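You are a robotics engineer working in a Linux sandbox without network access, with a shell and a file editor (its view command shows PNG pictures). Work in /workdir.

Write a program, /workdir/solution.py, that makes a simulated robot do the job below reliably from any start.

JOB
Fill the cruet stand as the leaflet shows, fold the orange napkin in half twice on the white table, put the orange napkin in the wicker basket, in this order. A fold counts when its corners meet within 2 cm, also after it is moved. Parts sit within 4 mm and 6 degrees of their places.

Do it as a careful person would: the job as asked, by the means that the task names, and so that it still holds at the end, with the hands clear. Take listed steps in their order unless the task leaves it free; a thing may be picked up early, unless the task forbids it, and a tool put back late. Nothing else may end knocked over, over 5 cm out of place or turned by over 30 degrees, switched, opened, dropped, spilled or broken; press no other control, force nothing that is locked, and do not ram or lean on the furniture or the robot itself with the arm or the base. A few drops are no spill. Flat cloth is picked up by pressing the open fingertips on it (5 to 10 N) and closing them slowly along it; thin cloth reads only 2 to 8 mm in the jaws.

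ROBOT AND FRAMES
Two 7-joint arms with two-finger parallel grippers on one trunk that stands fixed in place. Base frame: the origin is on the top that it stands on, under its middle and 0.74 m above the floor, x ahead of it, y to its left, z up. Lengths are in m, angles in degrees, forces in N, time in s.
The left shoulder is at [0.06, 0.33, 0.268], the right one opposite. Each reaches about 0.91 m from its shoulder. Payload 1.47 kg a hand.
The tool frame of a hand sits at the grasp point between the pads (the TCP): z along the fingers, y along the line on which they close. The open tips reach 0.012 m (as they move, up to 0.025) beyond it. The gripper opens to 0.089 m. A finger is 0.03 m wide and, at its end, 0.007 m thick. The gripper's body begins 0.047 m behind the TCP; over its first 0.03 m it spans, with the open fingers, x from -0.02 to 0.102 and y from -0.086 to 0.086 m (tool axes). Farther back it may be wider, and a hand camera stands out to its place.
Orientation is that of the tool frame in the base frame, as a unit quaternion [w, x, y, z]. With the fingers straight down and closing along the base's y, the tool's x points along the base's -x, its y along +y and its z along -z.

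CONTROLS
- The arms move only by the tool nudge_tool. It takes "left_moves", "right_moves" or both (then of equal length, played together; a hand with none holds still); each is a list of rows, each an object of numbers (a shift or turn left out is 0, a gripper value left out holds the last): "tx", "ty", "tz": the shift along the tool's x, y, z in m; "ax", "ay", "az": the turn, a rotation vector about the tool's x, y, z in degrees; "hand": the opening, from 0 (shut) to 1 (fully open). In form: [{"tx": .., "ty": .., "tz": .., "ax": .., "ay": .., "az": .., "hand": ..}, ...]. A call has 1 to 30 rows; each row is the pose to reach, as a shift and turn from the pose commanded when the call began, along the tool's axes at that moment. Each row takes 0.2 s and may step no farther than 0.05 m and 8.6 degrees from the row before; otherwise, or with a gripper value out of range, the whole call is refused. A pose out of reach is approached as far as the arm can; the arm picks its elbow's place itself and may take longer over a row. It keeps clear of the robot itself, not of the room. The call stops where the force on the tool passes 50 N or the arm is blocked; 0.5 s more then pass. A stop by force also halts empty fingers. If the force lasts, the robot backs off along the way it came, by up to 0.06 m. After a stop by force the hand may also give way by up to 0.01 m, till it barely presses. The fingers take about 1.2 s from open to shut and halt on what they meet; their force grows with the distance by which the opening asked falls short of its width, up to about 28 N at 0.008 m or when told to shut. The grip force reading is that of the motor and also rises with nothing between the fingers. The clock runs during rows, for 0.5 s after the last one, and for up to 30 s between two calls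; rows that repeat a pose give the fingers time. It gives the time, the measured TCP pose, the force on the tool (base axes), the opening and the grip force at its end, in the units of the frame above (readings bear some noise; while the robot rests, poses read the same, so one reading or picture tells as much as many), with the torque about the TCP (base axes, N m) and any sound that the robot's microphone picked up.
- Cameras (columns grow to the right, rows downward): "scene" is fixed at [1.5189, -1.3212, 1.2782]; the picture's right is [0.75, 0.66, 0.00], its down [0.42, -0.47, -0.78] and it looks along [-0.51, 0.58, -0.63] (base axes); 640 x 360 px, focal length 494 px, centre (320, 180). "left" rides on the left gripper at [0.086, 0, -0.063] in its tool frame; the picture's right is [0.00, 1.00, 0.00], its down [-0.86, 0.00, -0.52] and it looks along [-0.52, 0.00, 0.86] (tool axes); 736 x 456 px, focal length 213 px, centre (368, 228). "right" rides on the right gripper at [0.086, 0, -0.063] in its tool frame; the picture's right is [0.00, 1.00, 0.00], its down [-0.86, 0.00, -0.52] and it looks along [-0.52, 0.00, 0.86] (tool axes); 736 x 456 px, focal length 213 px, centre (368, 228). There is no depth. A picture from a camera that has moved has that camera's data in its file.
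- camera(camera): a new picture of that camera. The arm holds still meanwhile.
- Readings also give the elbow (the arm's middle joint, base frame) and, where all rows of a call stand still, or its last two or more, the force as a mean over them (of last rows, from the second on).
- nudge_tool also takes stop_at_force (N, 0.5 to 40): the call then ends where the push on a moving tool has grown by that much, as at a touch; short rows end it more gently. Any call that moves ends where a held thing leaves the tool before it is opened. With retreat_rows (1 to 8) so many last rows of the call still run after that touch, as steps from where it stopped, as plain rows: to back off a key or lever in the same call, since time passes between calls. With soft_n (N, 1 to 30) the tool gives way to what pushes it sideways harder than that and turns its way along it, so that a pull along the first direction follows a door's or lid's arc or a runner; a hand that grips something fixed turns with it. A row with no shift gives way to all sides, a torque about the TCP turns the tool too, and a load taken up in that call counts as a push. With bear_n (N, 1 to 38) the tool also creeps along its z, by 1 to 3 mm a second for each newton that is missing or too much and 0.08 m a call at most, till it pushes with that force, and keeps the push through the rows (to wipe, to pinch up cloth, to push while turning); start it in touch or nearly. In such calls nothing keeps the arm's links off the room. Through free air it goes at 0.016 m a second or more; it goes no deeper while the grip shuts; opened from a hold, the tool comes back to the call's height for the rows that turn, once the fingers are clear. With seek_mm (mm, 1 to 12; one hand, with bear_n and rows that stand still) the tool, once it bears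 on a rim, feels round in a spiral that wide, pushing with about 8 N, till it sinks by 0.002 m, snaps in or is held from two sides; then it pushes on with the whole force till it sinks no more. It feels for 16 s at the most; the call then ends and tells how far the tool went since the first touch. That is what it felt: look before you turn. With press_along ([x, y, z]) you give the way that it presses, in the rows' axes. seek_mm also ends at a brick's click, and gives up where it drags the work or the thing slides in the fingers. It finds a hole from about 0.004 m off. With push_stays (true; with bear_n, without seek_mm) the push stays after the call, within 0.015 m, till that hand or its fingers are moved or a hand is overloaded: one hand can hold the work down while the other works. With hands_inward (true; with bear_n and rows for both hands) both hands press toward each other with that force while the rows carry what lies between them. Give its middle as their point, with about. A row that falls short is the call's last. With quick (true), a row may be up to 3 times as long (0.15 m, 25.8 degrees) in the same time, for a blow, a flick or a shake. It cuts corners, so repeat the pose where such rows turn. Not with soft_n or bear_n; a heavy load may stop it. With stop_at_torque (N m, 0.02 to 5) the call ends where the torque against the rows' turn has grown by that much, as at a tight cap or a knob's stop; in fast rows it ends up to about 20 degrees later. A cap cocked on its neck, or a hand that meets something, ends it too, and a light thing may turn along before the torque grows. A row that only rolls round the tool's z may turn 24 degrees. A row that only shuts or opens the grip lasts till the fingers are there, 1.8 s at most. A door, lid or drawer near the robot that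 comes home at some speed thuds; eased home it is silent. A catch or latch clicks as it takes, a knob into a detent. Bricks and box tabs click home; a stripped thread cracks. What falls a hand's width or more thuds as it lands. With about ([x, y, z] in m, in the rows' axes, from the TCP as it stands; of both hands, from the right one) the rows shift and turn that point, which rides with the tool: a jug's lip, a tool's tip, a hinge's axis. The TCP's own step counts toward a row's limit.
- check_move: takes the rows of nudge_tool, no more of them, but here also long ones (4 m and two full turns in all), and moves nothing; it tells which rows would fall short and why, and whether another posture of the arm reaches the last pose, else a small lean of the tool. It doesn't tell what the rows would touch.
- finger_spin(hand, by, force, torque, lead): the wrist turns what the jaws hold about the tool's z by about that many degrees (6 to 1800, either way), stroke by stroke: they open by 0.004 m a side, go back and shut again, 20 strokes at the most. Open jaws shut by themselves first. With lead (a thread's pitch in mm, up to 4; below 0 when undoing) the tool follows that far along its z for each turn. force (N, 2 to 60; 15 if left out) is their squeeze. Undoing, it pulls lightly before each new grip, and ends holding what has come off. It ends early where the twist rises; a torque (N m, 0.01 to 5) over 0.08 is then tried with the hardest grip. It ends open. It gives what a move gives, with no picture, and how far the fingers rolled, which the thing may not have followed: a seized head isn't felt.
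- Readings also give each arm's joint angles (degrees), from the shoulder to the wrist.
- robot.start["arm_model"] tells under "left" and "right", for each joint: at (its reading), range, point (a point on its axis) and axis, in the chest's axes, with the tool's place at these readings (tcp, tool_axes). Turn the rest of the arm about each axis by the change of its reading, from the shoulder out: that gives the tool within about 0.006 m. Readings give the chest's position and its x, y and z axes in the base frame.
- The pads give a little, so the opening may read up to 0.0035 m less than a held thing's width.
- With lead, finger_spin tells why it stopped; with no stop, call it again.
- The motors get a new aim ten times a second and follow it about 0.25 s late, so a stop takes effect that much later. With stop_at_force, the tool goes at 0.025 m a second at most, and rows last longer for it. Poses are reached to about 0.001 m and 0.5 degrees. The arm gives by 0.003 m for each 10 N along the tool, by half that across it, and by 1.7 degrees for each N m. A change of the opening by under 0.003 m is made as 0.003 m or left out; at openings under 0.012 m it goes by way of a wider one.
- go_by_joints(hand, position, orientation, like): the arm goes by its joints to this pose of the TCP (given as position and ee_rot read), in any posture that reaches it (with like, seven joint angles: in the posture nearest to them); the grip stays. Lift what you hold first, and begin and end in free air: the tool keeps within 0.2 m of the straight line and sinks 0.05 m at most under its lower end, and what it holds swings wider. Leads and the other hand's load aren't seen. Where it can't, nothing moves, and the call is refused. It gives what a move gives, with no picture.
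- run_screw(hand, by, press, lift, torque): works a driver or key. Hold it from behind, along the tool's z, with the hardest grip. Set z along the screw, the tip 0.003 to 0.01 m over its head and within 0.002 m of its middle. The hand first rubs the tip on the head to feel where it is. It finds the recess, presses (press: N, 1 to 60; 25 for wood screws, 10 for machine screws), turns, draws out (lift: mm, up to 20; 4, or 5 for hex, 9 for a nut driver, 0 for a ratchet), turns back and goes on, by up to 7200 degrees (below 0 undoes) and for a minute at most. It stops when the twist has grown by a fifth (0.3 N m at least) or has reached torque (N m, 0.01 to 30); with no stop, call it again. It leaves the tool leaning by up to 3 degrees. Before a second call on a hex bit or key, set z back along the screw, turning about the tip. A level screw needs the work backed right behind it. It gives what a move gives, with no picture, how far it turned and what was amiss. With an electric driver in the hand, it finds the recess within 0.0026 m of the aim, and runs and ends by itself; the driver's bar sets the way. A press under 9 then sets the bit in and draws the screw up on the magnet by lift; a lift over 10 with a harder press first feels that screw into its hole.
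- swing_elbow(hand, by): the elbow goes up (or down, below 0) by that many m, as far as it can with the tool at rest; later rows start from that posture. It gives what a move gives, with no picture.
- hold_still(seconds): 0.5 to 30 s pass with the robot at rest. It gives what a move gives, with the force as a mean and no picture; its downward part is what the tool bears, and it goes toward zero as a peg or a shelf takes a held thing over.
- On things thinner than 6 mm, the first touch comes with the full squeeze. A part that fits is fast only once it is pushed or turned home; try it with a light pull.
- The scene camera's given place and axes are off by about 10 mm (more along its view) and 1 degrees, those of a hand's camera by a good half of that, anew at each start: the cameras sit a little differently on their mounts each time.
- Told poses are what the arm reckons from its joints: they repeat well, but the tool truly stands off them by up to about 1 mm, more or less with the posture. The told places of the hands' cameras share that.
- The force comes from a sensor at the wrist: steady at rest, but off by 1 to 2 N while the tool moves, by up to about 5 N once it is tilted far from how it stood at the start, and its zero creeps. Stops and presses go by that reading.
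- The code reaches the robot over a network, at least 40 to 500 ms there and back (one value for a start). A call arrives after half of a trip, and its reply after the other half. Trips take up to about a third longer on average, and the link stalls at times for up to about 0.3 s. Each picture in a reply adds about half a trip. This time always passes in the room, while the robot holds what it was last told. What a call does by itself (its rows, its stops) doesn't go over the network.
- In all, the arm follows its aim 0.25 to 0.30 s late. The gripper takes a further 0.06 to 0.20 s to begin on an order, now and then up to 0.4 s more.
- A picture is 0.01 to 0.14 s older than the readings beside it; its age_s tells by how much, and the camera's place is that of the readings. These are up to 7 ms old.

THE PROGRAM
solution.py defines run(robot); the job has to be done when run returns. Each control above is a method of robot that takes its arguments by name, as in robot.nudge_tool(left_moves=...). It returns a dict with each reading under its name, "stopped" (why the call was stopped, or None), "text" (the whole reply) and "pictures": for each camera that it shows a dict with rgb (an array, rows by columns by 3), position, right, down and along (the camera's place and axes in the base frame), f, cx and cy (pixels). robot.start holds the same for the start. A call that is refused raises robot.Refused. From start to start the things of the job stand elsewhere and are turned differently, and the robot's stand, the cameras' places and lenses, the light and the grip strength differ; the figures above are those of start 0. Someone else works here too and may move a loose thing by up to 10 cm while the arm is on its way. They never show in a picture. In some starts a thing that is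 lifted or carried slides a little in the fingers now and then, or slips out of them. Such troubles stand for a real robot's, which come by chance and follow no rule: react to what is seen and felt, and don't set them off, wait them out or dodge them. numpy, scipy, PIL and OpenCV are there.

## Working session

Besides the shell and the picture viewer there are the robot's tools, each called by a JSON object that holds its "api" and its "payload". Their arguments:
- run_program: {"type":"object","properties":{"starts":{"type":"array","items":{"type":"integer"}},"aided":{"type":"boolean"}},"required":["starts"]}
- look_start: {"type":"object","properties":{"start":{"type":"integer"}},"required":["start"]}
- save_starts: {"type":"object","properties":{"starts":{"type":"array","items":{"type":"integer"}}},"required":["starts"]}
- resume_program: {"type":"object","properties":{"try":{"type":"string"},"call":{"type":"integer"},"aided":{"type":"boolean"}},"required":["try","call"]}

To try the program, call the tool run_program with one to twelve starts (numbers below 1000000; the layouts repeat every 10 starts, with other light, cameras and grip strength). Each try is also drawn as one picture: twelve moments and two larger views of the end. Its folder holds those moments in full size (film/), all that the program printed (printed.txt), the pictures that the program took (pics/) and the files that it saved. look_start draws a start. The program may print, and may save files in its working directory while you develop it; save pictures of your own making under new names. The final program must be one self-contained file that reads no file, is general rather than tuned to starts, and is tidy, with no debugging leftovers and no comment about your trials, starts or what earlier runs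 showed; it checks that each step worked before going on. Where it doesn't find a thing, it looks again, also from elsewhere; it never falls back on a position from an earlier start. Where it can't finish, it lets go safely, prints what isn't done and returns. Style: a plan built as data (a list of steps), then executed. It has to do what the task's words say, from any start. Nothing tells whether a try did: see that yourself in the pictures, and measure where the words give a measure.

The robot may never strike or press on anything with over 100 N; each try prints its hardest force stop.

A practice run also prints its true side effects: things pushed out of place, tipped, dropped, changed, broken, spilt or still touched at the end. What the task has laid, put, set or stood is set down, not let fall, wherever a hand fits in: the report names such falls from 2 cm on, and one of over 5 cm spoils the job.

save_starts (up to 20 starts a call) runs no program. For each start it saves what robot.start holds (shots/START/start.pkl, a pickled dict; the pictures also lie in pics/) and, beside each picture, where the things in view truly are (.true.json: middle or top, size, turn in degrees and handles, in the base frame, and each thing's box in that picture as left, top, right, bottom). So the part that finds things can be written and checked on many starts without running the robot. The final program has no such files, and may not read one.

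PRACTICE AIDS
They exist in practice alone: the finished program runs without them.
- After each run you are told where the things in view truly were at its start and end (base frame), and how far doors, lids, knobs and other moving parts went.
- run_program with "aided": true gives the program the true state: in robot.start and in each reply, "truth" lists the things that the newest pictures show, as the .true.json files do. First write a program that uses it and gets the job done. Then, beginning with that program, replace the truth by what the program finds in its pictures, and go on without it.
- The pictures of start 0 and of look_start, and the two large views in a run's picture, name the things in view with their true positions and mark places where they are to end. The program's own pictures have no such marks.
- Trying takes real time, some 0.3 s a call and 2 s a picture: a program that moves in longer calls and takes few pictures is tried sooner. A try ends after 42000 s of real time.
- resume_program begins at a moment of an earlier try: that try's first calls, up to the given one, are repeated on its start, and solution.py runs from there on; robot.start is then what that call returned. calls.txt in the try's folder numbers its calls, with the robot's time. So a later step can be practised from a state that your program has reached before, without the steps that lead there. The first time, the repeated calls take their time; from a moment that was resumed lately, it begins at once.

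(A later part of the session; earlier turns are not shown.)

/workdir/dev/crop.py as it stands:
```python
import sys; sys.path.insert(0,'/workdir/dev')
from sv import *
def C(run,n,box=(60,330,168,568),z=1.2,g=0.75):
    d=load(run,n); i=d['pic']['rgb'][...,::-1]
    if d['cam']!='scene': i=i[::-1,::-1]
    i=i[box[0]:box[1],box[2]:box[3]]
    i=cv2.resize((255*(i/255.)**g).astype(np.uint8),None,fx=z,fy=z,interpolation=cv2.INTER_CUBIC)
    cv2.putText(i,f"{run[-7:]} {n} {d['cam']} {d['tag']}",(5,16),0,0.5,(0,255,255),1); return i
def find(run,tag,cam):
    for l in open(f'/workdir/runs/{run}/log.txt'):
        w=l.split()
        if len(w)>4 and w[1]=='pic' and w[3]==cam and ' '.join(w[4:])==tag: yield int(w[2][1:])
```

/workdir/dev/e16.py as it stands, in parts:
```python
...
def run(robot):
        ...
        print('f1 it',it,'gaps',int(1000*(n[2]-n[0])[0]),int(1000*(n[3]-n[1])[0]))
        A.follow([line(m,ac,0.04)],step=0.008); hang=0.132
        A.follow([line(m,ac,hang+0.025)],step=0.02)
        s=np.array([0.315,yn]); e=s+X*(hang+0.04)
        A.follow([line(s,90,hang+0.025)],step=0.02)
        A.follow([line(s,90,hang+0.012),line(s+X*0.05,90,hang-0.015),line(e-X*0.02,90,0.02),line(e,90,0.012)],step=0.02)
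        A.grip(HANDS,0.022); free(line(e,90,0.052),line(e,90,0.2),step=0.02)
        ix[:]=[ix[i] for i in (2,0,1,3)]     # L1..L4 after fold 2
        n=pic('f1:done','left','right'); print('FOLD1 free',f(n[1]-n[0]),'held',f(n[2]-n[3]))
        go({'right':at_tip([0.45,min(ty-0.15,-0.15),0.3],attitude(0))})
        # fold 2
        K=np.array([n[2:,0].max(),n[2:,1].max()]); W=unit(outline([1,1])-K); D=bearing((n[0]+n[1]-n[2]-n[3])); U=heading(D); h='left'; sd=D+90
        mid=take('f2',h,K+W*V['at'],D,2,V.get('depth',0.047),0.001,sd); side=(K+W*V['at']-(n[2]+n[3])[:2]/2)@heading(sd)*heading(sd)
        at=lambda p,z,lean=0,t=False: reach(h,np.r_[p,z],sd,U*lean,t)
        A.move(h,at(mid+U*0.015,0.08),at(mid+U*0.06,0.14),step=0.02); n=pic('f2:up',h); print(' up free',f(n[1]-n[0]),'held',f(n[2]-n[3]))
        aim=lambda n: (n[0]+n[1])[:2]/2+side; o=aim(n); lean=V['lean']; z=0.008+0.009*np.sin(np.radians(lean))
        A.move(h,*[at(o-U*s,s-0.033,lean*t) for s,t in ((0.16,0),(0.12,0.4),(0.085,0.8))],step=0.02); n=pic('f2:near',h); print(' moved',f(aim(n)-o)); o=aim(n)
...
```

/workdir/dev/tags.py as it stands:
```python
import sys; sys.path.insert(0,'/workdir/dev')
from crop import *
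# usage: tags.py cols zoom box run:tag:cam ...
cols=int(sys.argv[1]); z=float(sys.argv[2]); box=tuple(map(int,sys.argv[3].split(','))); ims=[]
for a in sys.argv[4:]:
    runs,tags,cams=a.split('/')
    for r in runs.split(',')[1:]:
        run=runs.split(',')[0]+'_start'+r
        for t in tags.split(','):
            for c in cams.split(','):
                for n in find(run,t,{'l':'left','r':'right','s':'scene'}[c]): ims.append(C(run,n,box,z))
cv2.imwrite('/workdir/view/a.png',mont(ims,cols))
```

View /workdir/view/a.png

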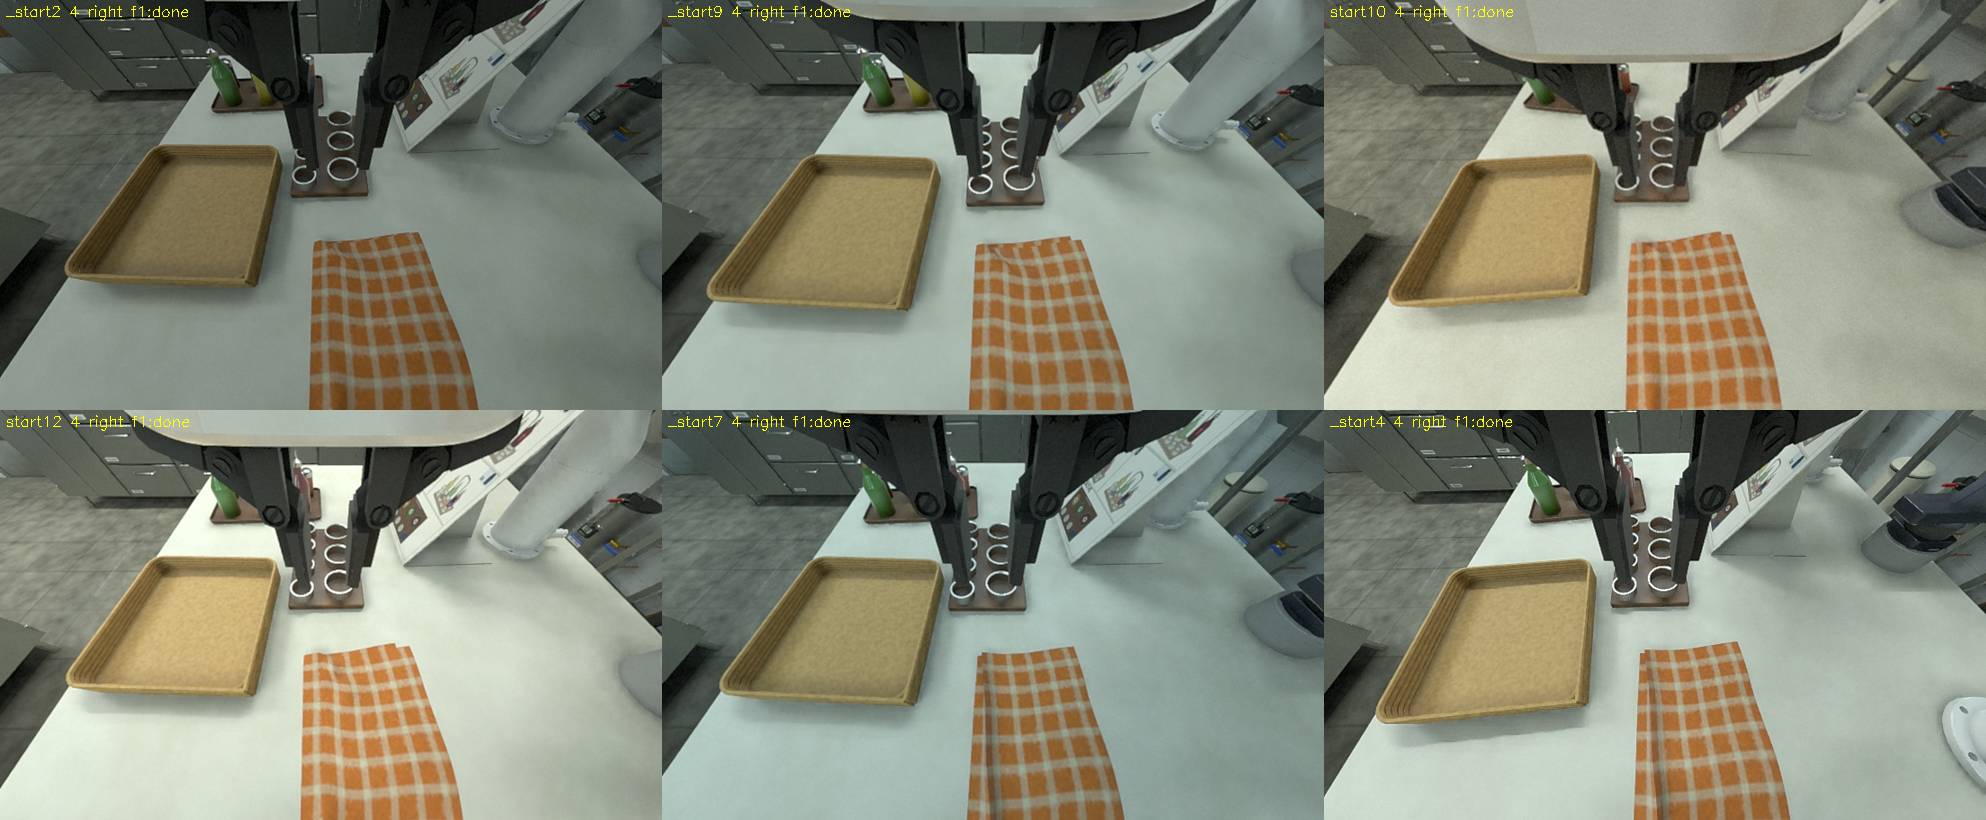

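```bash
cd /workdir && for s in 021_start2 021_start12 021_start9 021_start7 020_start2; do echo $s; sed -n '/## f1:start/,/## f1:done/p' runs/$s/log.txt | grep -v '^##\|pic\|own' | sed -E 's/J\[[^]]*\]//g; s/nudge_//; s/g[0-9.]+//g; s/.bear_n.: //; s/.push_stays.: True//' | cut -c1-200 | head -n -3; done
```

```text
021_start2
14 33.7   L6 [0.383, 0.2695, 0.0565] F[0.0, 0.2, -0.2] o0.0799   R6 [0.3835, -0.0325, 0.057] F[-0.2, 0.6, 0.3] o0.0799    
15 35.5   L5 [0.3827, 0.2691, 0.0243] F[0.3, 0.2, 0.1] o0.0799   R5 [0.3831, -0.0315, 0.0228] F[0.0, 0.1, 0.5] o0.0799    
16 37.5  {7, } L6 [0.3838, 0.2688, 0.0168] F[-1.1, 1.2, 7.7] o0.0809   R6 [0.3837, -0.031, 0.0166] F[-1.2, -0.8, 7.7] o0.0809    
level [0.33, 0.02] [0.02, 0.01] [-0.0084, -0.0082]
17 43.6  {7} L19 [0.3849, 0.2681, 0.026] F[0.0, -0.3, 6.3] o0.0024   R19 [0.3842, -0.0295, 0.0258] F[0.2, 1.4, 6.6] o0.0024    
18 45.6   L6 [0.3829, 0.2684, 0.029] F[0.0, -2.1, -0.2] o0.0024   R6 [0.3825, -0.0316, 0.0278] F[-0.1, 2.4, 0.3] o0.0024    
21 48.1   L5 [0.3827, 0.2696, 0.0653] F[0.1, -2.5, -0.4] o0.0024   R5 [0.3835, -0.0319, 0.0651] F[-0.2, 2.8, 0.2] o0.0024    
22 50.1   L6 [0.3829, 0.2683, 0.1816] F[0.3, -1.6, -0.2] o0.0024   R6 [0.3823, -0.031, 0.1816] F[-0.1, 2.0, 0.0] o0.0024    
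23 51.7   L4 [0.3047, 0.2608, 0.1816] F[0.1, -2.7, -0.4] o0.0024   R4 [0.3048, -0.0405, 0.1824] F[0.0, 3.1, -0.5] o0.0024    
021_start12
14 33.4   L6 [0.3844, 0.2682, 0.0574] F[0.1, 0.1, 0.0] o0.08   R6 [0.3816, -0.0333, 0.057] F[-0.1, 0.1, 0.3] o0.08    
15 35.2   L5 [0.3836, 0.2686, 0.0235] F[0.0, 0.0, -0.2] o0.08   R5 [0.3809, -0.0317, 0.0232] F[-0.1, -0.1, 0.2] o0.08    
16 37.2  {7, } L6 [0.3848, 0.2684, 0.016] F[-0.9, 0.6, 7.7] o0.0808   R6 [0.3821, -0.0308, 0.016] F[-1.1, -1.0, 7.8] o0.0808    
level [0.33, 0.49] [-0.07, -0.09] [-0.009, -0.009]
17 38.8  {7, } L4 [0.3847, 0.2684, 0.0161] F[-0.5, 0.6, 7.0] o0.0808   R4 [0.3822, -0.0308, 0.0161] F[-1.3, -1.0, 6.6] o0.0808    
level [0.19, 0.5] [-0.07, -0.09] [-0.0089, -0.0089]
18 40.3  {7, } L4 [0.385, 0.2682, 0.016] F[-0.4, 0.7, 6.6] o0.0808   R4 [0.3823, -0.0306, 0.016] F[-1.3, -1.1, 8.3] o0.0813    
level [0.31, 0.04] [-0.15, -0.15] [-0.009, -0.009]
19 56.1  {7} L19 [0.3856, 0.2677, 0.0254] F[0.2, -1.0, 6.0] o0.0025   R19 [0.3826, -0.03, 0.0258] F[-1.6, 0.7, 7.5] o0.0027    
20 58.1   L6 [0.3833, 0.2684, 0.0285] F[0.4, -2.6, -0.2] o0.0025   R6 [0.3811, -0.0313, 0.0277] F[-0.1, 2.7, 0.3] o0.0027    
23 60.6   L5 [0.3848, 0.2681, 0.0651] F[0.0, -2.8, -0.2] o0.0025   R5 [0.3809, -0.0327, 0.0649] F[-0.3, 3.0, -0.1] o0.0027    
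24 62.6   L6 [0.3831, 0.2679, 0.1817] F[0.2, -2.6, -0.2] o0.0025   R6 [0.3826, -0.0324, 0.1822] F[-0.3, 2.5, -0.4] o0.0027    
25 64.2   L4 [0.3055, 0.2608, 0.1819] F[0.1, -3.3, -0.2] o0.0025   R4 [0.3051, -0.0403, 0.1816] F[-0.3, 3.5, 0.1] o0.0027    
021_start9
14 32.4   L6 [0.3836, 0.2671, 0.0568] F[-0.1, -0.4, 0.3] o0.08   R6 [0.3853, -0.0323, 0.0564] F[0.1, 0.0, 0.1] o0.08    
15 34.1   L5 [0.3829, 0.2674, 0.0229] F[-0.6, -0.2, 0.1] o0.08   R5 [0.3853, -0.0343, 0.0238] F[0.2, -0.2, 0.0] o0.08    
16 35.9  {7, } L6 [0.3845, 0.2673, 0.0164] F[-1.3, 0.4, 7.6] o0.0808   R6 [0.3863, -0.0339, 0.0163] F[-1.0, -1.1, 8.4] o0.0812    
level [0.34, 0.58] [0.01, 0.01] [-0.0087, -0.0086]
17 37.2  {7, } L4 [0.3844, 0.2673, 0.0164] F[-1.0, 0.4, 7.0] o0.0808   R4 [0.3863, -0.0339, 0.0164] F[-0.8, -1.0, 7.0] o0.0808    
level [0.22, 0.65] [0.01, 0.01] [-0.0086, -0.0086]
18 38.6  {7, } L4 [0.3844, 0.2673, 0.0164] F[-1.2, 0.6, 7.0] o0.0808   R4 [0.3863, -0.0339, 0.0164] F[-0.8, -0.9, 7.2] o0.0808    
level [0.25, 0.52] [0.01, 0.01] [-0.0086, -0.0086]
19 40.0  {7, } L4 [0.3854, 0.2669, 0.0162] F[-0.2, 0.2, 6.4] o0.0808   R4 [0.3863, -0.0339, 0.0164] F[-0.8, -0.9, 7.0] o0.0808    
level [0.26, -0.09] [0.01, -0.31] [-0.0086, -0.0088]
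20 51.4  {7} L19 [0.3861, 0.2663, 0.0259] F[0.0, -3.0, 5.4] o0.0024   R19 [0.3865, -0.0323, 0.0261] F[-0.9, 0.7, 7.8] o0.0044    
21 53.2   L6 [0.3835, 0.2665, 0.0282] F[-0.3, -1.5, 0.1] o0.0024   R6 [0.3851, -0.0343, 0.028] F[0.1, 1.0, 0.6] o0.0024    
24 55.0   L5 [0.3837, 0.2674, 0.0651] F[-0.6, -1.7, -0.3] o0.0024   R5 [0.3842, -0.0341, 0.0658] F[0.1, 1.5, -0.1] o0.0024    
25 56.8   L6 [0.3829, 0.2669, 0.1828] F[-0.1, -1.2, -0.4] o0.0024   R6 [0.3854, -0.0339, 0.1819] F[0.0, 1.2, -0.2] o0.0024    
26 58.4   L5 [0.3053, 0.2603, 0.1815] F[-0.2, -1.4, -0.2] o0.0024   R5 [0.3053, -0.0408, 0.1808] F[0.1, 1.0, -0.2] o0.0024    
021_start7
14 31.8   L6 [0.3831, 0.3675, 0.0573] F[0.1, 0.2, 0.0] o0.08   R6 [0.3844, 0.067, 0.0575] F[0.3, 0.3, 0.1] o0.08    
15 33.7   L5 [0.3831, 0.3674, 0.0235] F[0.0, 0.0, 0.2] o0.08   R5 [0.3832, 0.0669, 0.023] F[0.4, 0.7, 0.3] o0.08    
16 35.5  {7, } L6 [0.384, 0.3671, 0.0165] F[-0.6, 0.2, 6.2] o0.0808   R6 [0.3841, 0.0682, 0.0165] F[-0.5, -0.7, 7.5] o0.0808    
level [0.01, 0.54] [0.0, 0.19] [-0.0085, -0.0085]
17 37.0  {7, } L4 [0.3841, 0.3671, 0.0165] F[-0.4, 0.1, 6.2] o0.0808   R4 [0.384, 0.0682, 0.0165] F[-0.2, -0.7, 7.3] o0.0808    
level [0.2, 0.36] [0.16, 0.02] [-0.0085, -0.0085]
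18 38.4  {7, } L4 [0.3841, 0.3671, 0.0165] F[-0.4, 0.0, 6.1] o0.0808   R4 [0.3846, 0.0682, 0.0165] F[-1.2, -0.7, 7.2] o0.0812    
level [0.34, 0.42] [-0.09, 0.02] [-0.0085, -0.0085]
19 39.9  {7, } L4 [0.3847, 0.3672, 0.0163] F[-0.8, 0.0, 7.9] o0.0812   R4 [0.3844, 0.0686, 0.0165] F[-0.4, -1.3, 7.6] o0.0808    
level [0.4, -0.03] [-0.01, -0.16] [-0.0085, -0.0087]
20 41.3  {7, } L4 [0.3848, 0.3672, 0.0163] F[-0.7, 0.1, 8.1] o0.0812   R4 [0.3844, 0.0686, 0.0165] F[-0.6, -1.2, 7.3] o0.0808    
level [0.26, 0.09] [-0.01, -0.16] [-0.0085, -0.0087]
21 53.7  {7} L19 [0.3844, 0.3672, 0.0258] F[0.3, 0.4, 5.6] o0.0028   R19 [0.3852, 0.069, 0.0259] F[0.4, 1.4, 7.0] o0.0032    
22 55.6   L6 [0.3833, 0.3672, 0.0293] F[-0.2, -0.3, -0.1] o0.0028   R6 [0.384, 0.0671, 0.0273] F[0.0, 0.9, 0.2] o0.0028    
25 57.7   L5 [0.3824, 0.3683, 0.0652] F[0.0, -0.3, -0.2] o0.0028   R5 [0.3837, 0.067, 0.0649] F[0.1, 0.8, -0.2] o0.0028    
26 59.5   L6 [0.3829, 0.367, 0.1822] F[0.1, 0.0, -0.1] o0.0028   R6 [0.3836, 0.0658, 0.1819] F[0.3, 0.5, 0.1] o0.0028    
27 60.9   L4 [0.3052, 0.3597, 0.1809] F[-0.1, 0.0, 0.0] o0.0028   R4 [0.3054, 0.0597, 0.1816] F[0.1, 0.5, 0.3] o0.0028    
020_start2
14 34.1   L6 [0.3822, 0.2339, 0.0565] F[-0.1, 0.0, 0.0] o0.0799   R6 [0.3842, -0.0666, 0.0573] F[0.0, 0.8, 0.7] o0.0799    
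15 35.9   L5 [0.3839, 0.2331, 0.0238] F[0.1, 0.0, 0.1] o0.0799   R5 [0.3824, -0.068, 0.0231] F[-0.3, 0.4, 0.2] o0.0799    
16 37.9  {7, } L6 [0.3845, 0.2331, 0.017] F[-0.8, -0.5, 5.8] o0.0809   R6 [0.3839, -0.0671, 0.0166] F[-0.7, -1.5, 7.4] o0.0809    
level [0.37, 0.27] [0.0, 0.16] [-0.0084, -0.008]
17 39.4  {7, } L4 [0.3844, 0.233, 0.0169] F[-0.4, 0.9, 7.1] o0.0809   R4 [0.3839, -0.0671, 0.0166] F[-0.9, -1.4, 7.4] o0.0809    
level [0.26, 0.29] [0.0, 0.16] [-0.0084, -0.0081]
18 50.8  {7} L19 [0.385, 0.2327, 0.0262] F[0.0, 0.2, 9.5] o0.0024   R19 [0.3839, -0.0659, 0.026] F[-0.8, 0.1, 7.7] o0.0029    
19 52.8   L6 [0.3835, 0.2335, 0.0281] F[0.4, -0.7, -0.1] o0.0024   R6 [0.3827, -0.068, 0.028] F[-0.3, 1.3, 0.3] o0.0029    
22 55.3   L5 [0.383, 0.2334, 0.0652] F[0.0, 0.0, -0.2] o0.0024   R5 [0.3827, -0.0666, 0.0657] F[-0.5, 0.4, -0.4] o0.0029    
23 57.3   L6 [0.3828, 0.2338, 0.182] F[0.0, -0.4, -0.3] o0.0024   R6 [0.3831, -0.0681, 0.1815] F[-0.4, 0.8, 0.4] o0.0029    
24 59.0   L4 [0.315, 0.2251, 0.1818] F[0.2, -0.3, 0.0] o0.0024   R4 [0.315, -0.0749, 0.1823] F[-0.2, 0.3, 0.2] o0.0029    
```

```bash
cd /workdir && python dev/tags.py 4 1.5 100,456,210,526 021,2,9,10,12,7,4,1,5/f1:pinched/r
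```

```text
(no output)
```

View /workdir/view/a.png

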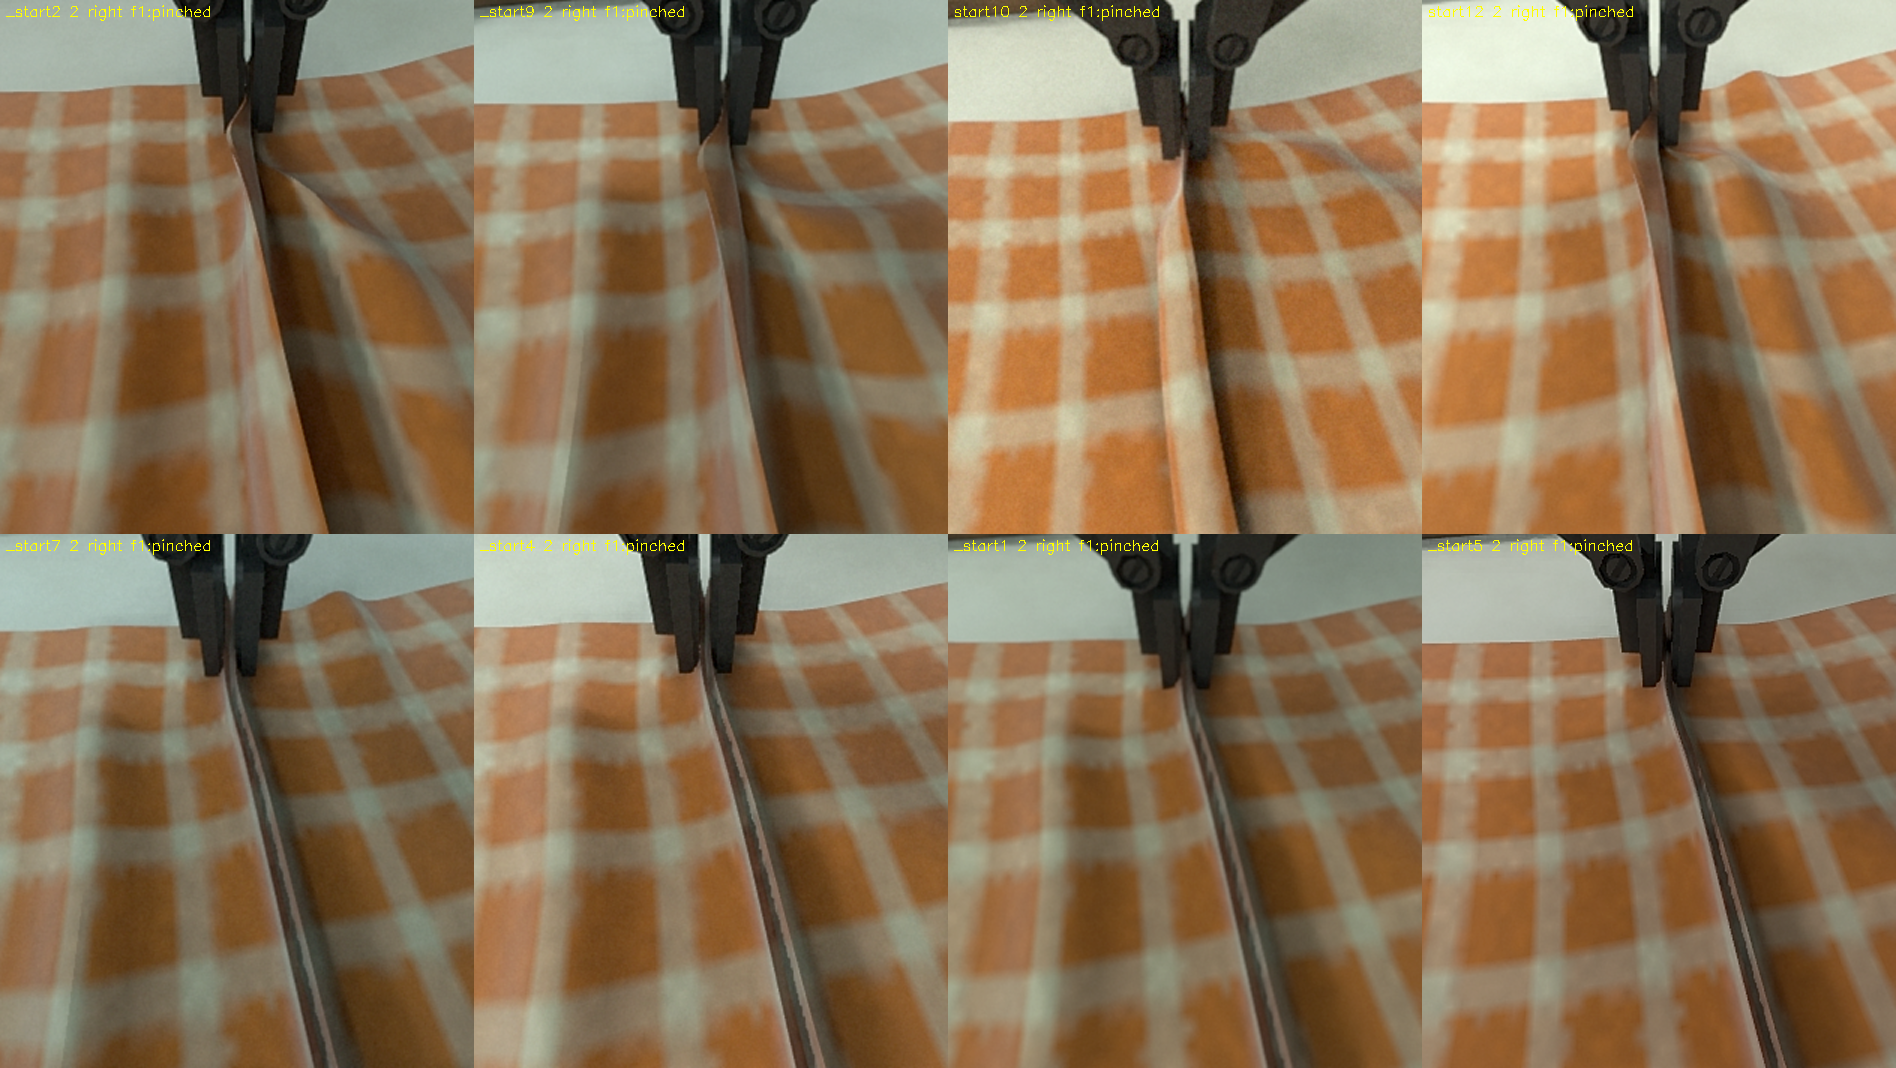

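```bash
cd /workdir && cat dev/v16.py; for r in 020 021; do for d in runs/${r}_start*; do echo "${d:5} $(grep -h -E '^(FOLD1|f2 |open|FOLD2)' $d/printed.txt | sed -E 's/FOLD1 free//; s/f2 left it [0-9]//' | tr '\n' '|')"; done; done; sed -n '/# fold 2/,/# carry/p' dev/e16.py
```

```text
VARIANTS={0:dict(at=.065,lean=15,carry=('K',.06,.047,.001)),1:dict(at=.08,lean=15,carry=('K',.06,.068,.001)),2:dict(at=.095,lean=15,carry=('G',.026,0,0)),
3:dict(at=.08,lean=0,carry=('H',.06,.047,.001)),4:dict(at=.065,lean=0,sweep=.005,carry=('K',.04,.047,.002)),5:dict(at=.08,lean=30,carry=('K',.08,.058,.002)),
6:dict(at=.05,lean=15,carry=('G',.026,0,0)),7:dict(at=.08,lean=15,yaw=-13,carry=('K',.06,.047,.003)),8:dict(at=.095,lean=0,yaw=-7,carry=('H',.06,.068,.002)),
9:dict(at=.065,lean=15,depth=.04,carry=('K',.04,.068,.002)),10:dict(at=.08,lean=15,depth=.054,carry=('G',.02,0,0)),12:dict(at=.08,lean=15,bias=.002,carry=('K',.08,.047,.001))}
020_start0  (-2,-5) held (0,-5)| t 1.5 o 0.0044|open (-3,-2) (2,7,15) (1,11,15) max 19 z 48|FOLD2 (-3,-2) (1,4,10) (1,10,14) max 18 z 48|
020_start1  (-2,-3) held (-4,-4)| t 1.4 o 0.0046|open (-2,-3) (2,3) (8,10,10) max 18 z 33|FOLD2 (-2,-3) (2,3) (7,9) max 15 z 32|
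020_start10  (-3,-3) held (-1,-4)| t 1.5 o 0.004|open (-5,1) (14,36,13) (10,43,33) max 55 z 43|FOLD2 (-5,1) (16,31,13) (12,33,32) max 48 z 41|
020_start12  (-32,13) held (-4,11)| t 1.2 o 0.0025|open (-32,17) (-14,12) (-37,195) max 198 z 36|FOLD2 (-32,17) (-14,12) (-37,195) max 198 z 36|
020_start2  (-3,-4) held (-1,-5)| t 1.5 o 0.0041|open (-4,-2) (3,6) (2,13) max 16 z 47|FOLD2 (-4,-2) (3,7) (1,13) max 15 z 47|
020_start3  (-2,-4) held (-3,-3)| t 1.5 o 0.0043|open (-3,-3) (2,3) (5,9,13) max 18 z 41|FOLD2 (-3,-3) (2,3) (3,7) max 11 z 37|
020_start4  (-3,-4) held (-1,-4)| t 1.5 o 0.0055|open (-4,-1) (1,6,14) (1,10,13) max 17 z 37|FOLD2 (-4,-1) (1,3) (1,8,8) max 12 z 37|
020_start5  (-1,-4) held (-4,-5)| t 1.6 o 0.0048|open (-2,-3) (3,1) (5,6,9) max 13 z 47|
020_start6  (-3,-2) held (-2,-2)| t 1.6 o 0.0044|open (-4,-1) (0,6,14) (3,10,12) max 17 z 35|FOLD2 (-4,-1) (0,1) (3,10,12) max 17 z 35|
020_start7  (-3,-7) held (-1,-8)| t 1.4 o 0.0128|open (-3,-6) (8,3) (-29,204) max 211 z 40|FOLD2 (-3,-6) (9,2) (-29,204) max 211 z 41|
020_start8  (-3,0) held (-3,1)| t 1.5 o 0.0057|open (-3,0) (1,6) (4,15) max 17 z 36|FOLD2 (-3,1) (2,7) (8,7) max 12 z 37|
020_start9  (-2,-4) held (-3,-5)| t 1.2 o 0.0064|open (-4,-1) (0,4,10) (0,9,9) max 13 z 40|FOLD2 (-4,-1) (-1,3) (0,8) max 10 z 40|
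021_start0  (-4,1) held (-3,0)| t 1.5 o 0.0044|open (-5,1) (-1,5) (9,36,35) max 51 z 42|FOLD2 (-4,1) (-1,5) (4,14,14) max 20 z 44|
021_start1  (-2,-1) held (-3,-2)| t 1.4 o 0.0046|open (-3,0) (2,7) (4,13,7) max 15 z 43|FOLD2 (-3,0) (1,7) (5,14,8) max 17 z 44|
021_start10  (-18,5) held (-2,5)| t 1.6 o 0.0025|open (-23,15) (-11,32,29) (-14,234) max 234 z 48|FOLD2 (-23,15) (-9,11,11) (-11,231) max 231 z 47|
021_start12  (-23,6) held (-5,9)| t 1.5 o 0.0027|open (-26,8) (-12,0) (7,92,33) max 98 z 39|FOLD2 (-25,8) (-11,-1) (-15,24) max 28 z 36|
021_start2  (-14,-1) held (-4,7)| t 1.6 o 0.0041|open (-19,5) (-9,1) (-6,15,13) max 20 z 40|FOLD2 (-19,5) (-9,1) (-6,15,12) max 20 z 38|
021_start3  (-3,-1) held (-3,-1)| t 1.4 o 0.0043|open (-4,0) (0,7) (3,13) max 15 z 40|FOLD2 (-4,0) (0,7) (3,13,7) max 15 z 40|
021_start4  (-4,-1) held (-2,-2)| t 1.5 o 0.0065|open (-5,0) (-1,4) (2,11,11) max 16 z 42|FOLD2 (-5,0) (-1,3) (2,12,12) max 17 z 42|
021_start5  (-2,-1) held (-3,-1)| t 1.5 o 0.0043|open (-2,0) (2,5,7) (5,11,7) max 14 z 36|FOLD2 (-2,0) (2,5) (5,11,8) max 14 z 36|
021_start6  (-2,-2) held (-3,0)| t 1.4 o 0.0044|open (-2,-1) (1,2) (4,10,10) max 15 z 39|FOLD2 (-2,-1) (0,2) (4,10,11) max 16 z 39|
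021_start7  (-1,-1) held (-2,-2)| t 1.2 o 0.0044|open (-2,-2) (2,2,7) (5,8,11) max 15 z 33|FOLD2 (-2,-2) (2,2) (4,8,11) max 15 z 33|
021_start8  (-32,12) held (-2,12)| t 1.2 o 0.0024|open (-34,22) (-16,25,20) (-1,226) max 226 z 35|FOLD2 (-34,22) (-13,14) (9,225) max 225 z 33|
021_start9  (-16,5) held (-3,7)| t 1.4 o 0.0027|open (-21,13) (20,95,27) (56,113,15) max 127 z 35|FOLD2 (-21,13) (-4,-5) (36,111) max 122 z 32|
        # fold 2
        K=np.array([n[2:,0].max(),n[2:,1].max()]); W=unit(outline([1,1])-K); D=bearing((n[0]+n[1]-n[2]-n[3])); U=heading(D); h='left'; sd=D+90
        mid=take('f2',h,K+W*V['at'],D,2,V.get('depth',0.047),0.001,sd); side=(K+W*V['at']-(n[2]+n[3])[:2]/2)@heading(sd)*heading(sd)
        at=lambda p,z,lean=0,t=False: reach(h,np.r_[p,z],sd,U*lean,t)
        A.move(h,at(mid+U*0.015,0.08),at(mid+U*0.06,0.14),step=0.02); n=pic('f2:up',h); print(' up free',f(n[1]-n[0]),'held',f(n[2]-n[3]))
        aim=lambda n: (n[0]+n[1])[:2]/2+side; o=aim(n); lean=V['lean']; z=0.008+0.009*np.sin(np.radians(lean))
        A.move(h,*[at(o-U*s,s-0.033,lean*t) for s,t in ((0.16,0),(0.12,0.4),(0.085,0.8))],step=0.02); n=pic('f2:near',h); print(' moved',f(aim(n)-o)); o=aim(n)
        A.move(h,at(o-U*0.06,0.03,lean,True),at(o-U*V.get('short',0.04),z,lean,True),step=0.01); pic('f2:down',h)
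        spread(h,U,0.03); tell('open',pic('f2:open',h)); P=A.pose(h); sw=V.get('sweep',0.05)
        free({h:shifted(P,np.r_[U*sw,0])},{h:shifted(P,np.r_[U*sw,0.03])},step=0.008); free({h:at(o-U*0.08,0.15)},step=0.03)
        n=pic('f2:done',h); tell('FOLD2',n)
        # carry
```

```bash
cd /workdir && python dev/tags.py 4 0.9 0,456,118,618 021,7,4/f2:pinched,f2:up,f2:near,f2:down,f2:open,f2:done/l
```

```text
(no output)
```

View /workdir/view/a.png

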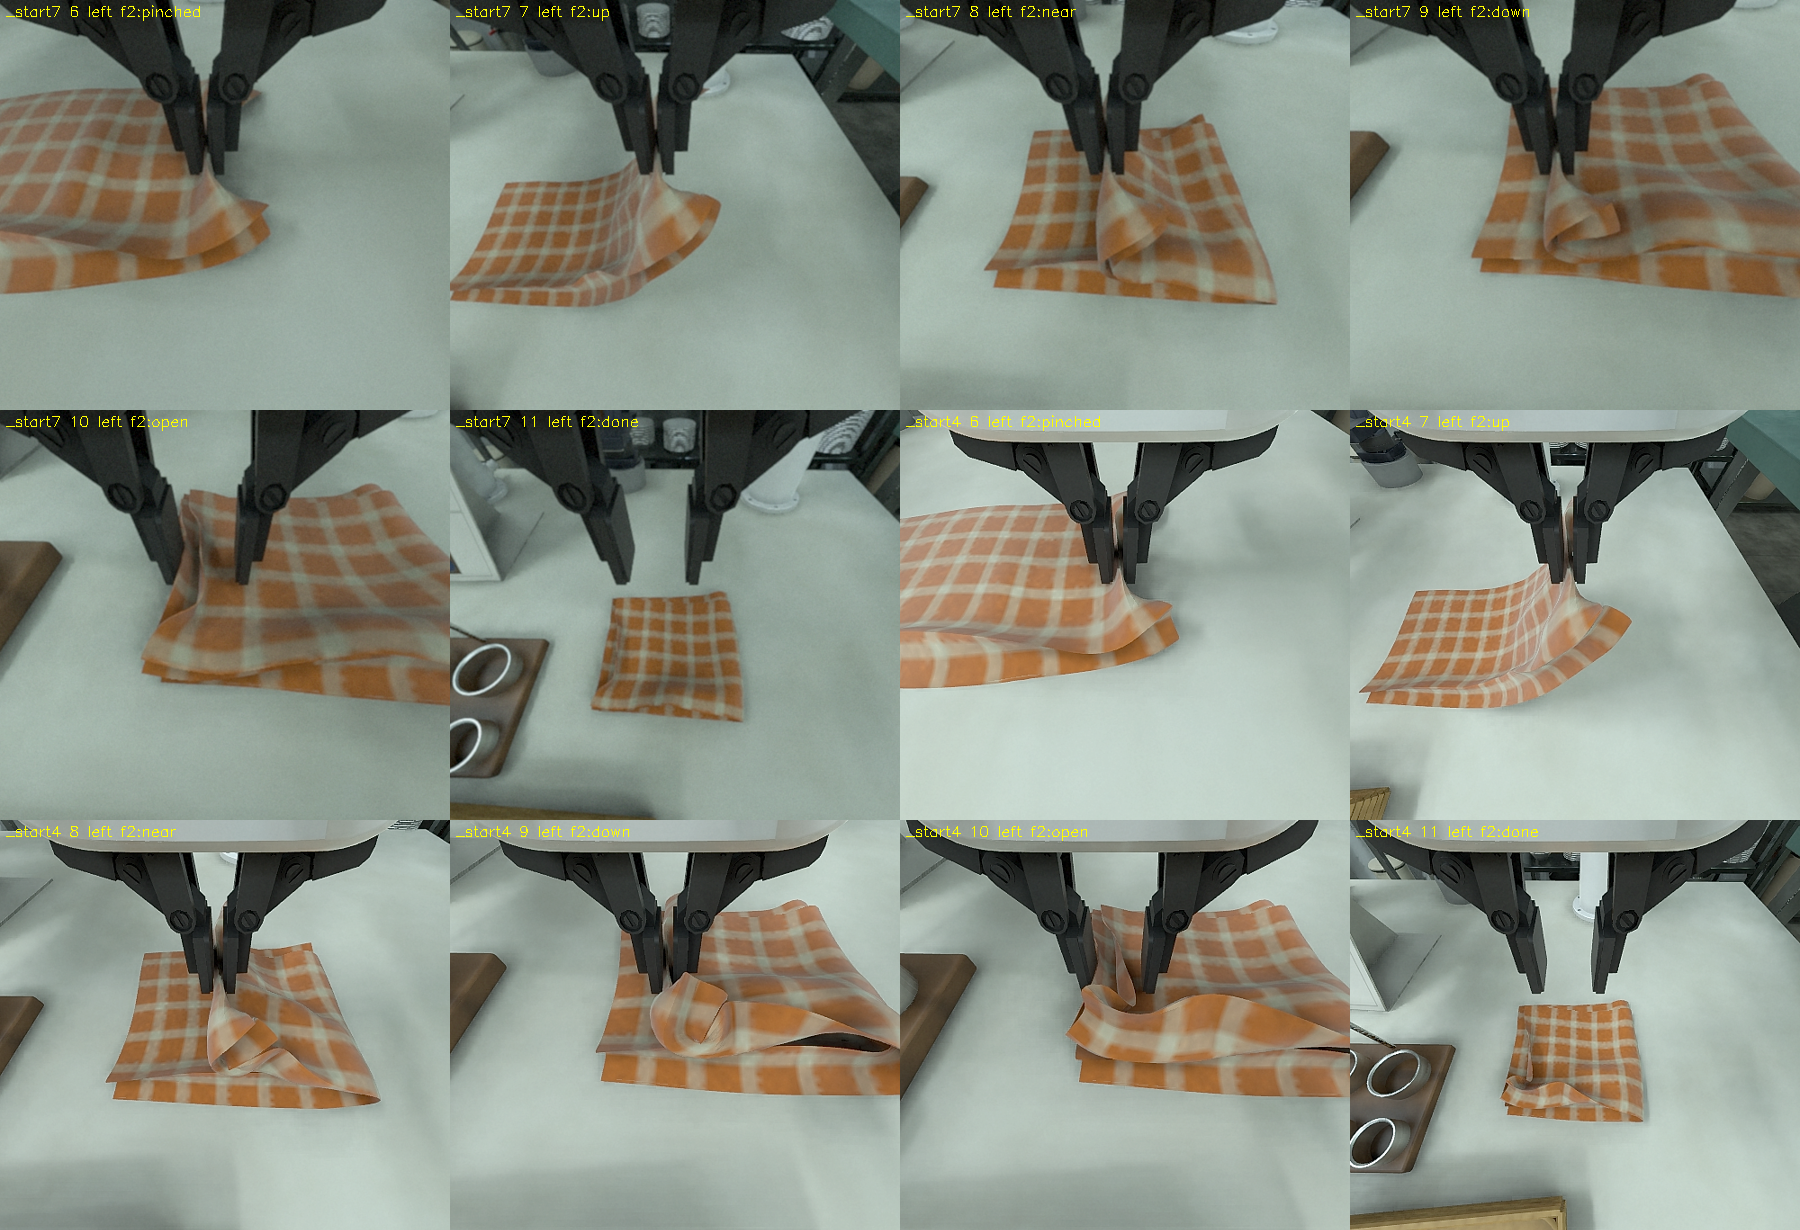

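```bash
cd /workdir && for r in 017 020 021; do for d in runs/${r}_start*; do echo "${d:5} $(sed -n '/## f1:start/,/## f1:pinched/p' $d/log.txt | grep '^level' | tail -1) $(sed -n '/## f1:start/,/## f1:pinched/p' $d/log.txt | grep 'L19' | sed -E 's/J\[[^]]*\]//g; s/g[0-9.]+//g; s/.*L19 \[[^]]*\]//; s/R19 \[[^]]*\]//') $(grep -h -E '^(FOLD1)' $d/printed.txt | sed -E 's/FOLD1//')"; done; done | sed -E 's/ +/ /g' | cut -c1-190
```

```text
017_start0 level [0.34, 0.24] [0.01, 0.09] [-0.0094, -0.0084] F[-0.7, -0.4, 6.4] o0.0028 F[-0.2, 0.3, 4.9] o0.0032 held (-5,4) free (-4,2) z 19
017_start1 level [0.04, -0.02] [0.18, -0.16] [-0.0079, -0.0089] F[-0.5, -1.4, 7.1] o0.0024 F[-1.1, -0.9, 8.2] o0.0028 held (-3,9) free (-5,6) z 17
017_start10 level [-0.14, 0.33] [0.44, -0.03] [-0.0092, -0.008] F[-0.1, -0.3, 6.8] o0.0032 F[0.3, 1.0, 6.8] o0.0032 held (4,8) free (2,3) z 32
017_start12 level [-0.06, 0.13] [-0.02, -0.18] [-0.0087, -0.0089] F[-0.6, 0.4, 6.8] o0.0025 F[-1.1, 0.6, 7.2] o0.0025 held (-4,10) free (-6,6) z 18
017_start2 level [0.21, -0.32] [0.01, -0.16] [-0.0083, -0.0081] F[-1.1, -1.4, 7.0] o0.0029 F[-0.6, 1.0, 7.2] o0.0084 held (8,3) free (12,30) z 18
017_start3 level [0.03, 0.32] [-0.01, -0.17] [-0.0086, -0.0086] F[0.3, 0.1, 5.7] o0.0027 F[-0.5, 0.1, 6.2] o0.0027 held (-4,9) free (-5,5) z 17
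017_start4 level [0.34, 0.24] [0.09, 0.18] [-0.0089, -0.0079] F[0.5, -1.0, 7.7] o0.0027 F[0.0, -0.2, 7.1] o0.0027 held (-5,-1) free (-4,2) z 21
017_start5 level [0.26, -0.05] [-0.07, -0.03] [-0.0088, -0.0083] F[0.1, 0.2, 6.6] o0.0024 F[0.3, 1.0, 5.0] o0.0032 held (-4,9) free (-6,6) z 17
017_start6 level [-0.03, 0.33] [0.07, 0.0] [-0.0081, -0.0084] F[-0.2, -0.6, 6.5] o0.0024 F[-0.2, -0.7, 7.7] o0.0033 held (-4,10) free (-6,6) z 17
017_start7 level [0.21, 0.33] [0.18, 0.01] [-0.0083, -0.0087] F[-0.8, 0.9, 6.8] o0.0028 F[0.2, 0.1, 7.2] o0.0028 held (-4,3) free (-3,3) z 20
017_start8 level [0.26, 0.34] [0.25, -0.01] [-0.0086, -0.0083] F[-0.8, 0.1, 6.8] o0.0027 F[-0.3, 0.5, 6.1] o0.0027 held (-4,10) free (-7,7) z 19
017_start9 level [0.28, -0.0] [-0.02, -0.15] [-0.0086, -0.0085] F[-1.6, 0.4, 6.8] o0.0032 F[-0.2, -0.1, 6.5] o0.0024 held (-5,3) free (-4,2) z 19
020_start0 level [0.3, -0.15] [-0.06, -0.03] [-0.0094, -0.0083] F[-0.6, -0.5, 7.1] o0.0032 F[-0.7, -0.3, 7.0] o0.0028 free (-2,-5) held (0,-5)
020_start1 level [0.01, -0.06] [0.03, -0.07] [-0.0073, -0.0089] F[-0.8, -1.3, 7.7] o0.0024 F[-0.3, 0.0, 6.8] o0.0028 free (-2,-3) held (-4,-4)
020_start10 level [0.18, 0.29] [0.09, -0.18] [-0.0089, -0.0083] F[-0.8, -0.9, 7.1] o0.0027 F[-0.1, 0.5, 6.6] o0.0027 free (-3,-3) held (-1,-4)
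020_start12 level [0.2, 0.31] [-0.18, -0.16] [-0.0088, -0.0089] F[-1.4, -0.6, 7.2] o0.0027 F[-0.6, -0.2, 9.0] o0.002 free (-32,13) held (-4,11)
020_start2 level [0.26, 0.29] [0.0, 0.16] [-0.0084, -0.0081] F[0.0, 0.2, 9.5] o0.0024 F[-0.8, 0.1, 7.7] o0.0029 free (-3,-4) held (-1,-5)
020_start3 level [0.29, 0.13] [0.01, -0.07] [-0.0086, -0.0086] F[0.5, -0.2, 5.9] o0.0031 F[-0.4, -1.0, 8.0] o0.0027 free (-2,-4) held (-3,-3)
020_start4 level [0.03, -0.09] [0.14, 0.0] [-0.0089, -0.008] F[0.8, -0.9, 6.9] o0.0027 F[0.0, 0.3, 7.1] o0.0032 free (-3,-4) held (-1,-4)
020_start5 level [0.2, -0.07] [-0.03, -0.09] [-0.0088, -0.0085] F[-0.8, -0.3, 6.8] o0.0024 F[-0.2, 0.3, 6.9] o0.0029 free (-1,-4) held (-4,-5)
020_start6 level [0.33, 0.34] [-0.07, 0.03] [-0.0083, -0.0087] F[-0.6, -1.0, 8.3] o0.0024 F[-0.3, -0.4, 7.7] o0.0035 free (-3,-2) held (-2,-2)
020_start7 level [-0.13, 0.01] [0.0, -0.07] [-0.0083, -0.0085] F[-0.7, 0.5, 7.9] o0.0028 F[0.2, 1.7, 6.2] o0.0028 free (-3,-7) held (-1,-8)
020_start8 level [0.03, -0.08] [0.01, -0.33] [-0.0085, -0.0086] F[-1.1, 0.4, 7.1] o0.0027 F[0.0, 0.4, 6.1] o0.0027 free (-3,0) held (-3,1)
020_start9 level [0.1, 0.27] [-0.07, 0.0] [-0.0085, -0.0085] F[0.0, -1.2, 6.9] o0.0027 F[-0.2, -0.1, 6.4] o0.0032 free (-2,-4) held (-3,-5)
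021_start0 level [0.05, -0.09] [0.1, -0.08] [-0.0094, -0.0082] F[-1.5, -0.8, 8.7] o0.0028 F[0.5, 0.1, 6.4] o0.0028 free (-4,1) held (-3,0)
021_start1 level [0.25, -0.09] [0.09, -0.15] [-0.0079, -0.0085] F[-0.6, 0.7, 7.1] o0.0024 F[-0.7, -1.1, 8.0] o0.0032 free (-2,-1) held (-3,-2)
021_start10 level [-0.07, 0.35] [0.52, 0.16] [-0.0091, -0.0081] F[-0.9, -1.2, 7.2] o0.0027 F[0.7, 1.0, 5.5] o0.0095 free (-18,5) held (-2,5)
021_start12 level [0.31, 0.04] [-0.15, -0.15] [-0.009, -0.009] F[0.2, -1.0, 6.0] o0.0025 F[-1.6, 0.7, 7.5] o0.0027 free (-23,6) held (-5,9)
021_start2 level [0.33, 0.02] [0.02, 0.01] [-0.0084, -0.0082] F[0.0, -0.3, 6.3] o0.0024 F[0.2, 1.4, 6.6] o0.0024 free (-14,-1) held (-4,7)
021_start3 level [0.11, 0.28] [0.01, 0.11] [-0.0086, -0.0084] F[0.9, -0.3, 5.4] o0.0027 F[-0.8, -0.3, 7.1] o0.0027 free (-3,-1) held (-3,-1)
021_start4 level [0.18, -0.02] [-0.47, -0.06] [-0.0092, -0.0081] F[-0.2, 0.1, 7.0] o0.0027 F[-0.3, -0.9, 7.2] o0.0032 free (-4,-1) held (-2,-2)
021_start5 level [0.21, 0.21] [-0.06, -0.24] [-0.0088, -0.0086] F[-1.5, 0.4, 7.5] o0.0024 F[-0.3, -0.3, 7.8] o0.0032 free (-2,-1) held (-3,-1)
021_start6 level [0.25, 0.1] [0.07, -0.13] [-0.0084, -0.0086] F[-0.9, 0.5, 7.3] o0.0024 F[-0.3, -0.8, 6.5] o0.0029 free (-2,-2) held (-3,0)
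021_start7 level [0.26, 0.09] [-0.01, -0.16] [-0.0085, -0.0087] F[0.3, 0.4, 5.6] o0.0028 F[0.4, 1.4, 7.0] o0.0032 free (-1,-1) held (-2,-2)
021_start8 level [-0.14, -0.09] [-0.06, -0.25] [-0.0084, -0.0085] F[-1.3, -0.2, 6.9] o0.0041 F[0.1, 0.9, 6.9] o0.0024 free (-32,12) held (-2,12)
021_start9 level [0.26, -0.09] [0.01, -0.31] [-0.0086, -0.0088] F[0.0, -3.0, 5.4] o0.0024 F[-0.9, 0.7, 7.8] o0.0044 free (-16,5) held (-3,7)
```

{"api": "save_starts", "payload": {"starts": [22,28,29,32,38,39,23,24,25,20]}}

```text
shots/22: start.pkl, pics/000_scene.true.json, pics/000_right.true.json, pics/000_left.true.json
shots/28: start.pkl, pics/000_scene.true.json, pics/000_right.true.json, pics/000_left.true.json
shots/29: start.pkl, pics/000_scene.true.json, pics/000_right.true.json, pics/000_left.true.json
shots/32: start.pkl, pics/000_scene.true.json, pics/000_right.true.json, pics/000_left.true.json
shots/38: start.pkl, pics/000_scene.true.json, pics/000_right.true.json, pics/000_left.true.json
shots/39: start.pkl, pics/000_scene.true.json, pics/000_right.true.json, pics/000_left.true.json
shots/23: start.pkl, pics/000_scene.true.json, pics/000_right.true.json, pics/000_left.true.json
shots/24: start.pkl, pics/000_scene.true.json, pics/000_right.true.json, pics/000_left.true.json
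shots/25: start.pkl, pics/000_scene.true.json, pics/000_right.true.json, pics/000_left.true.json
shots/20: start.pkl, pics/000_scene.true.json, pics/000_right.true.json, pics/000_left.true.json
```

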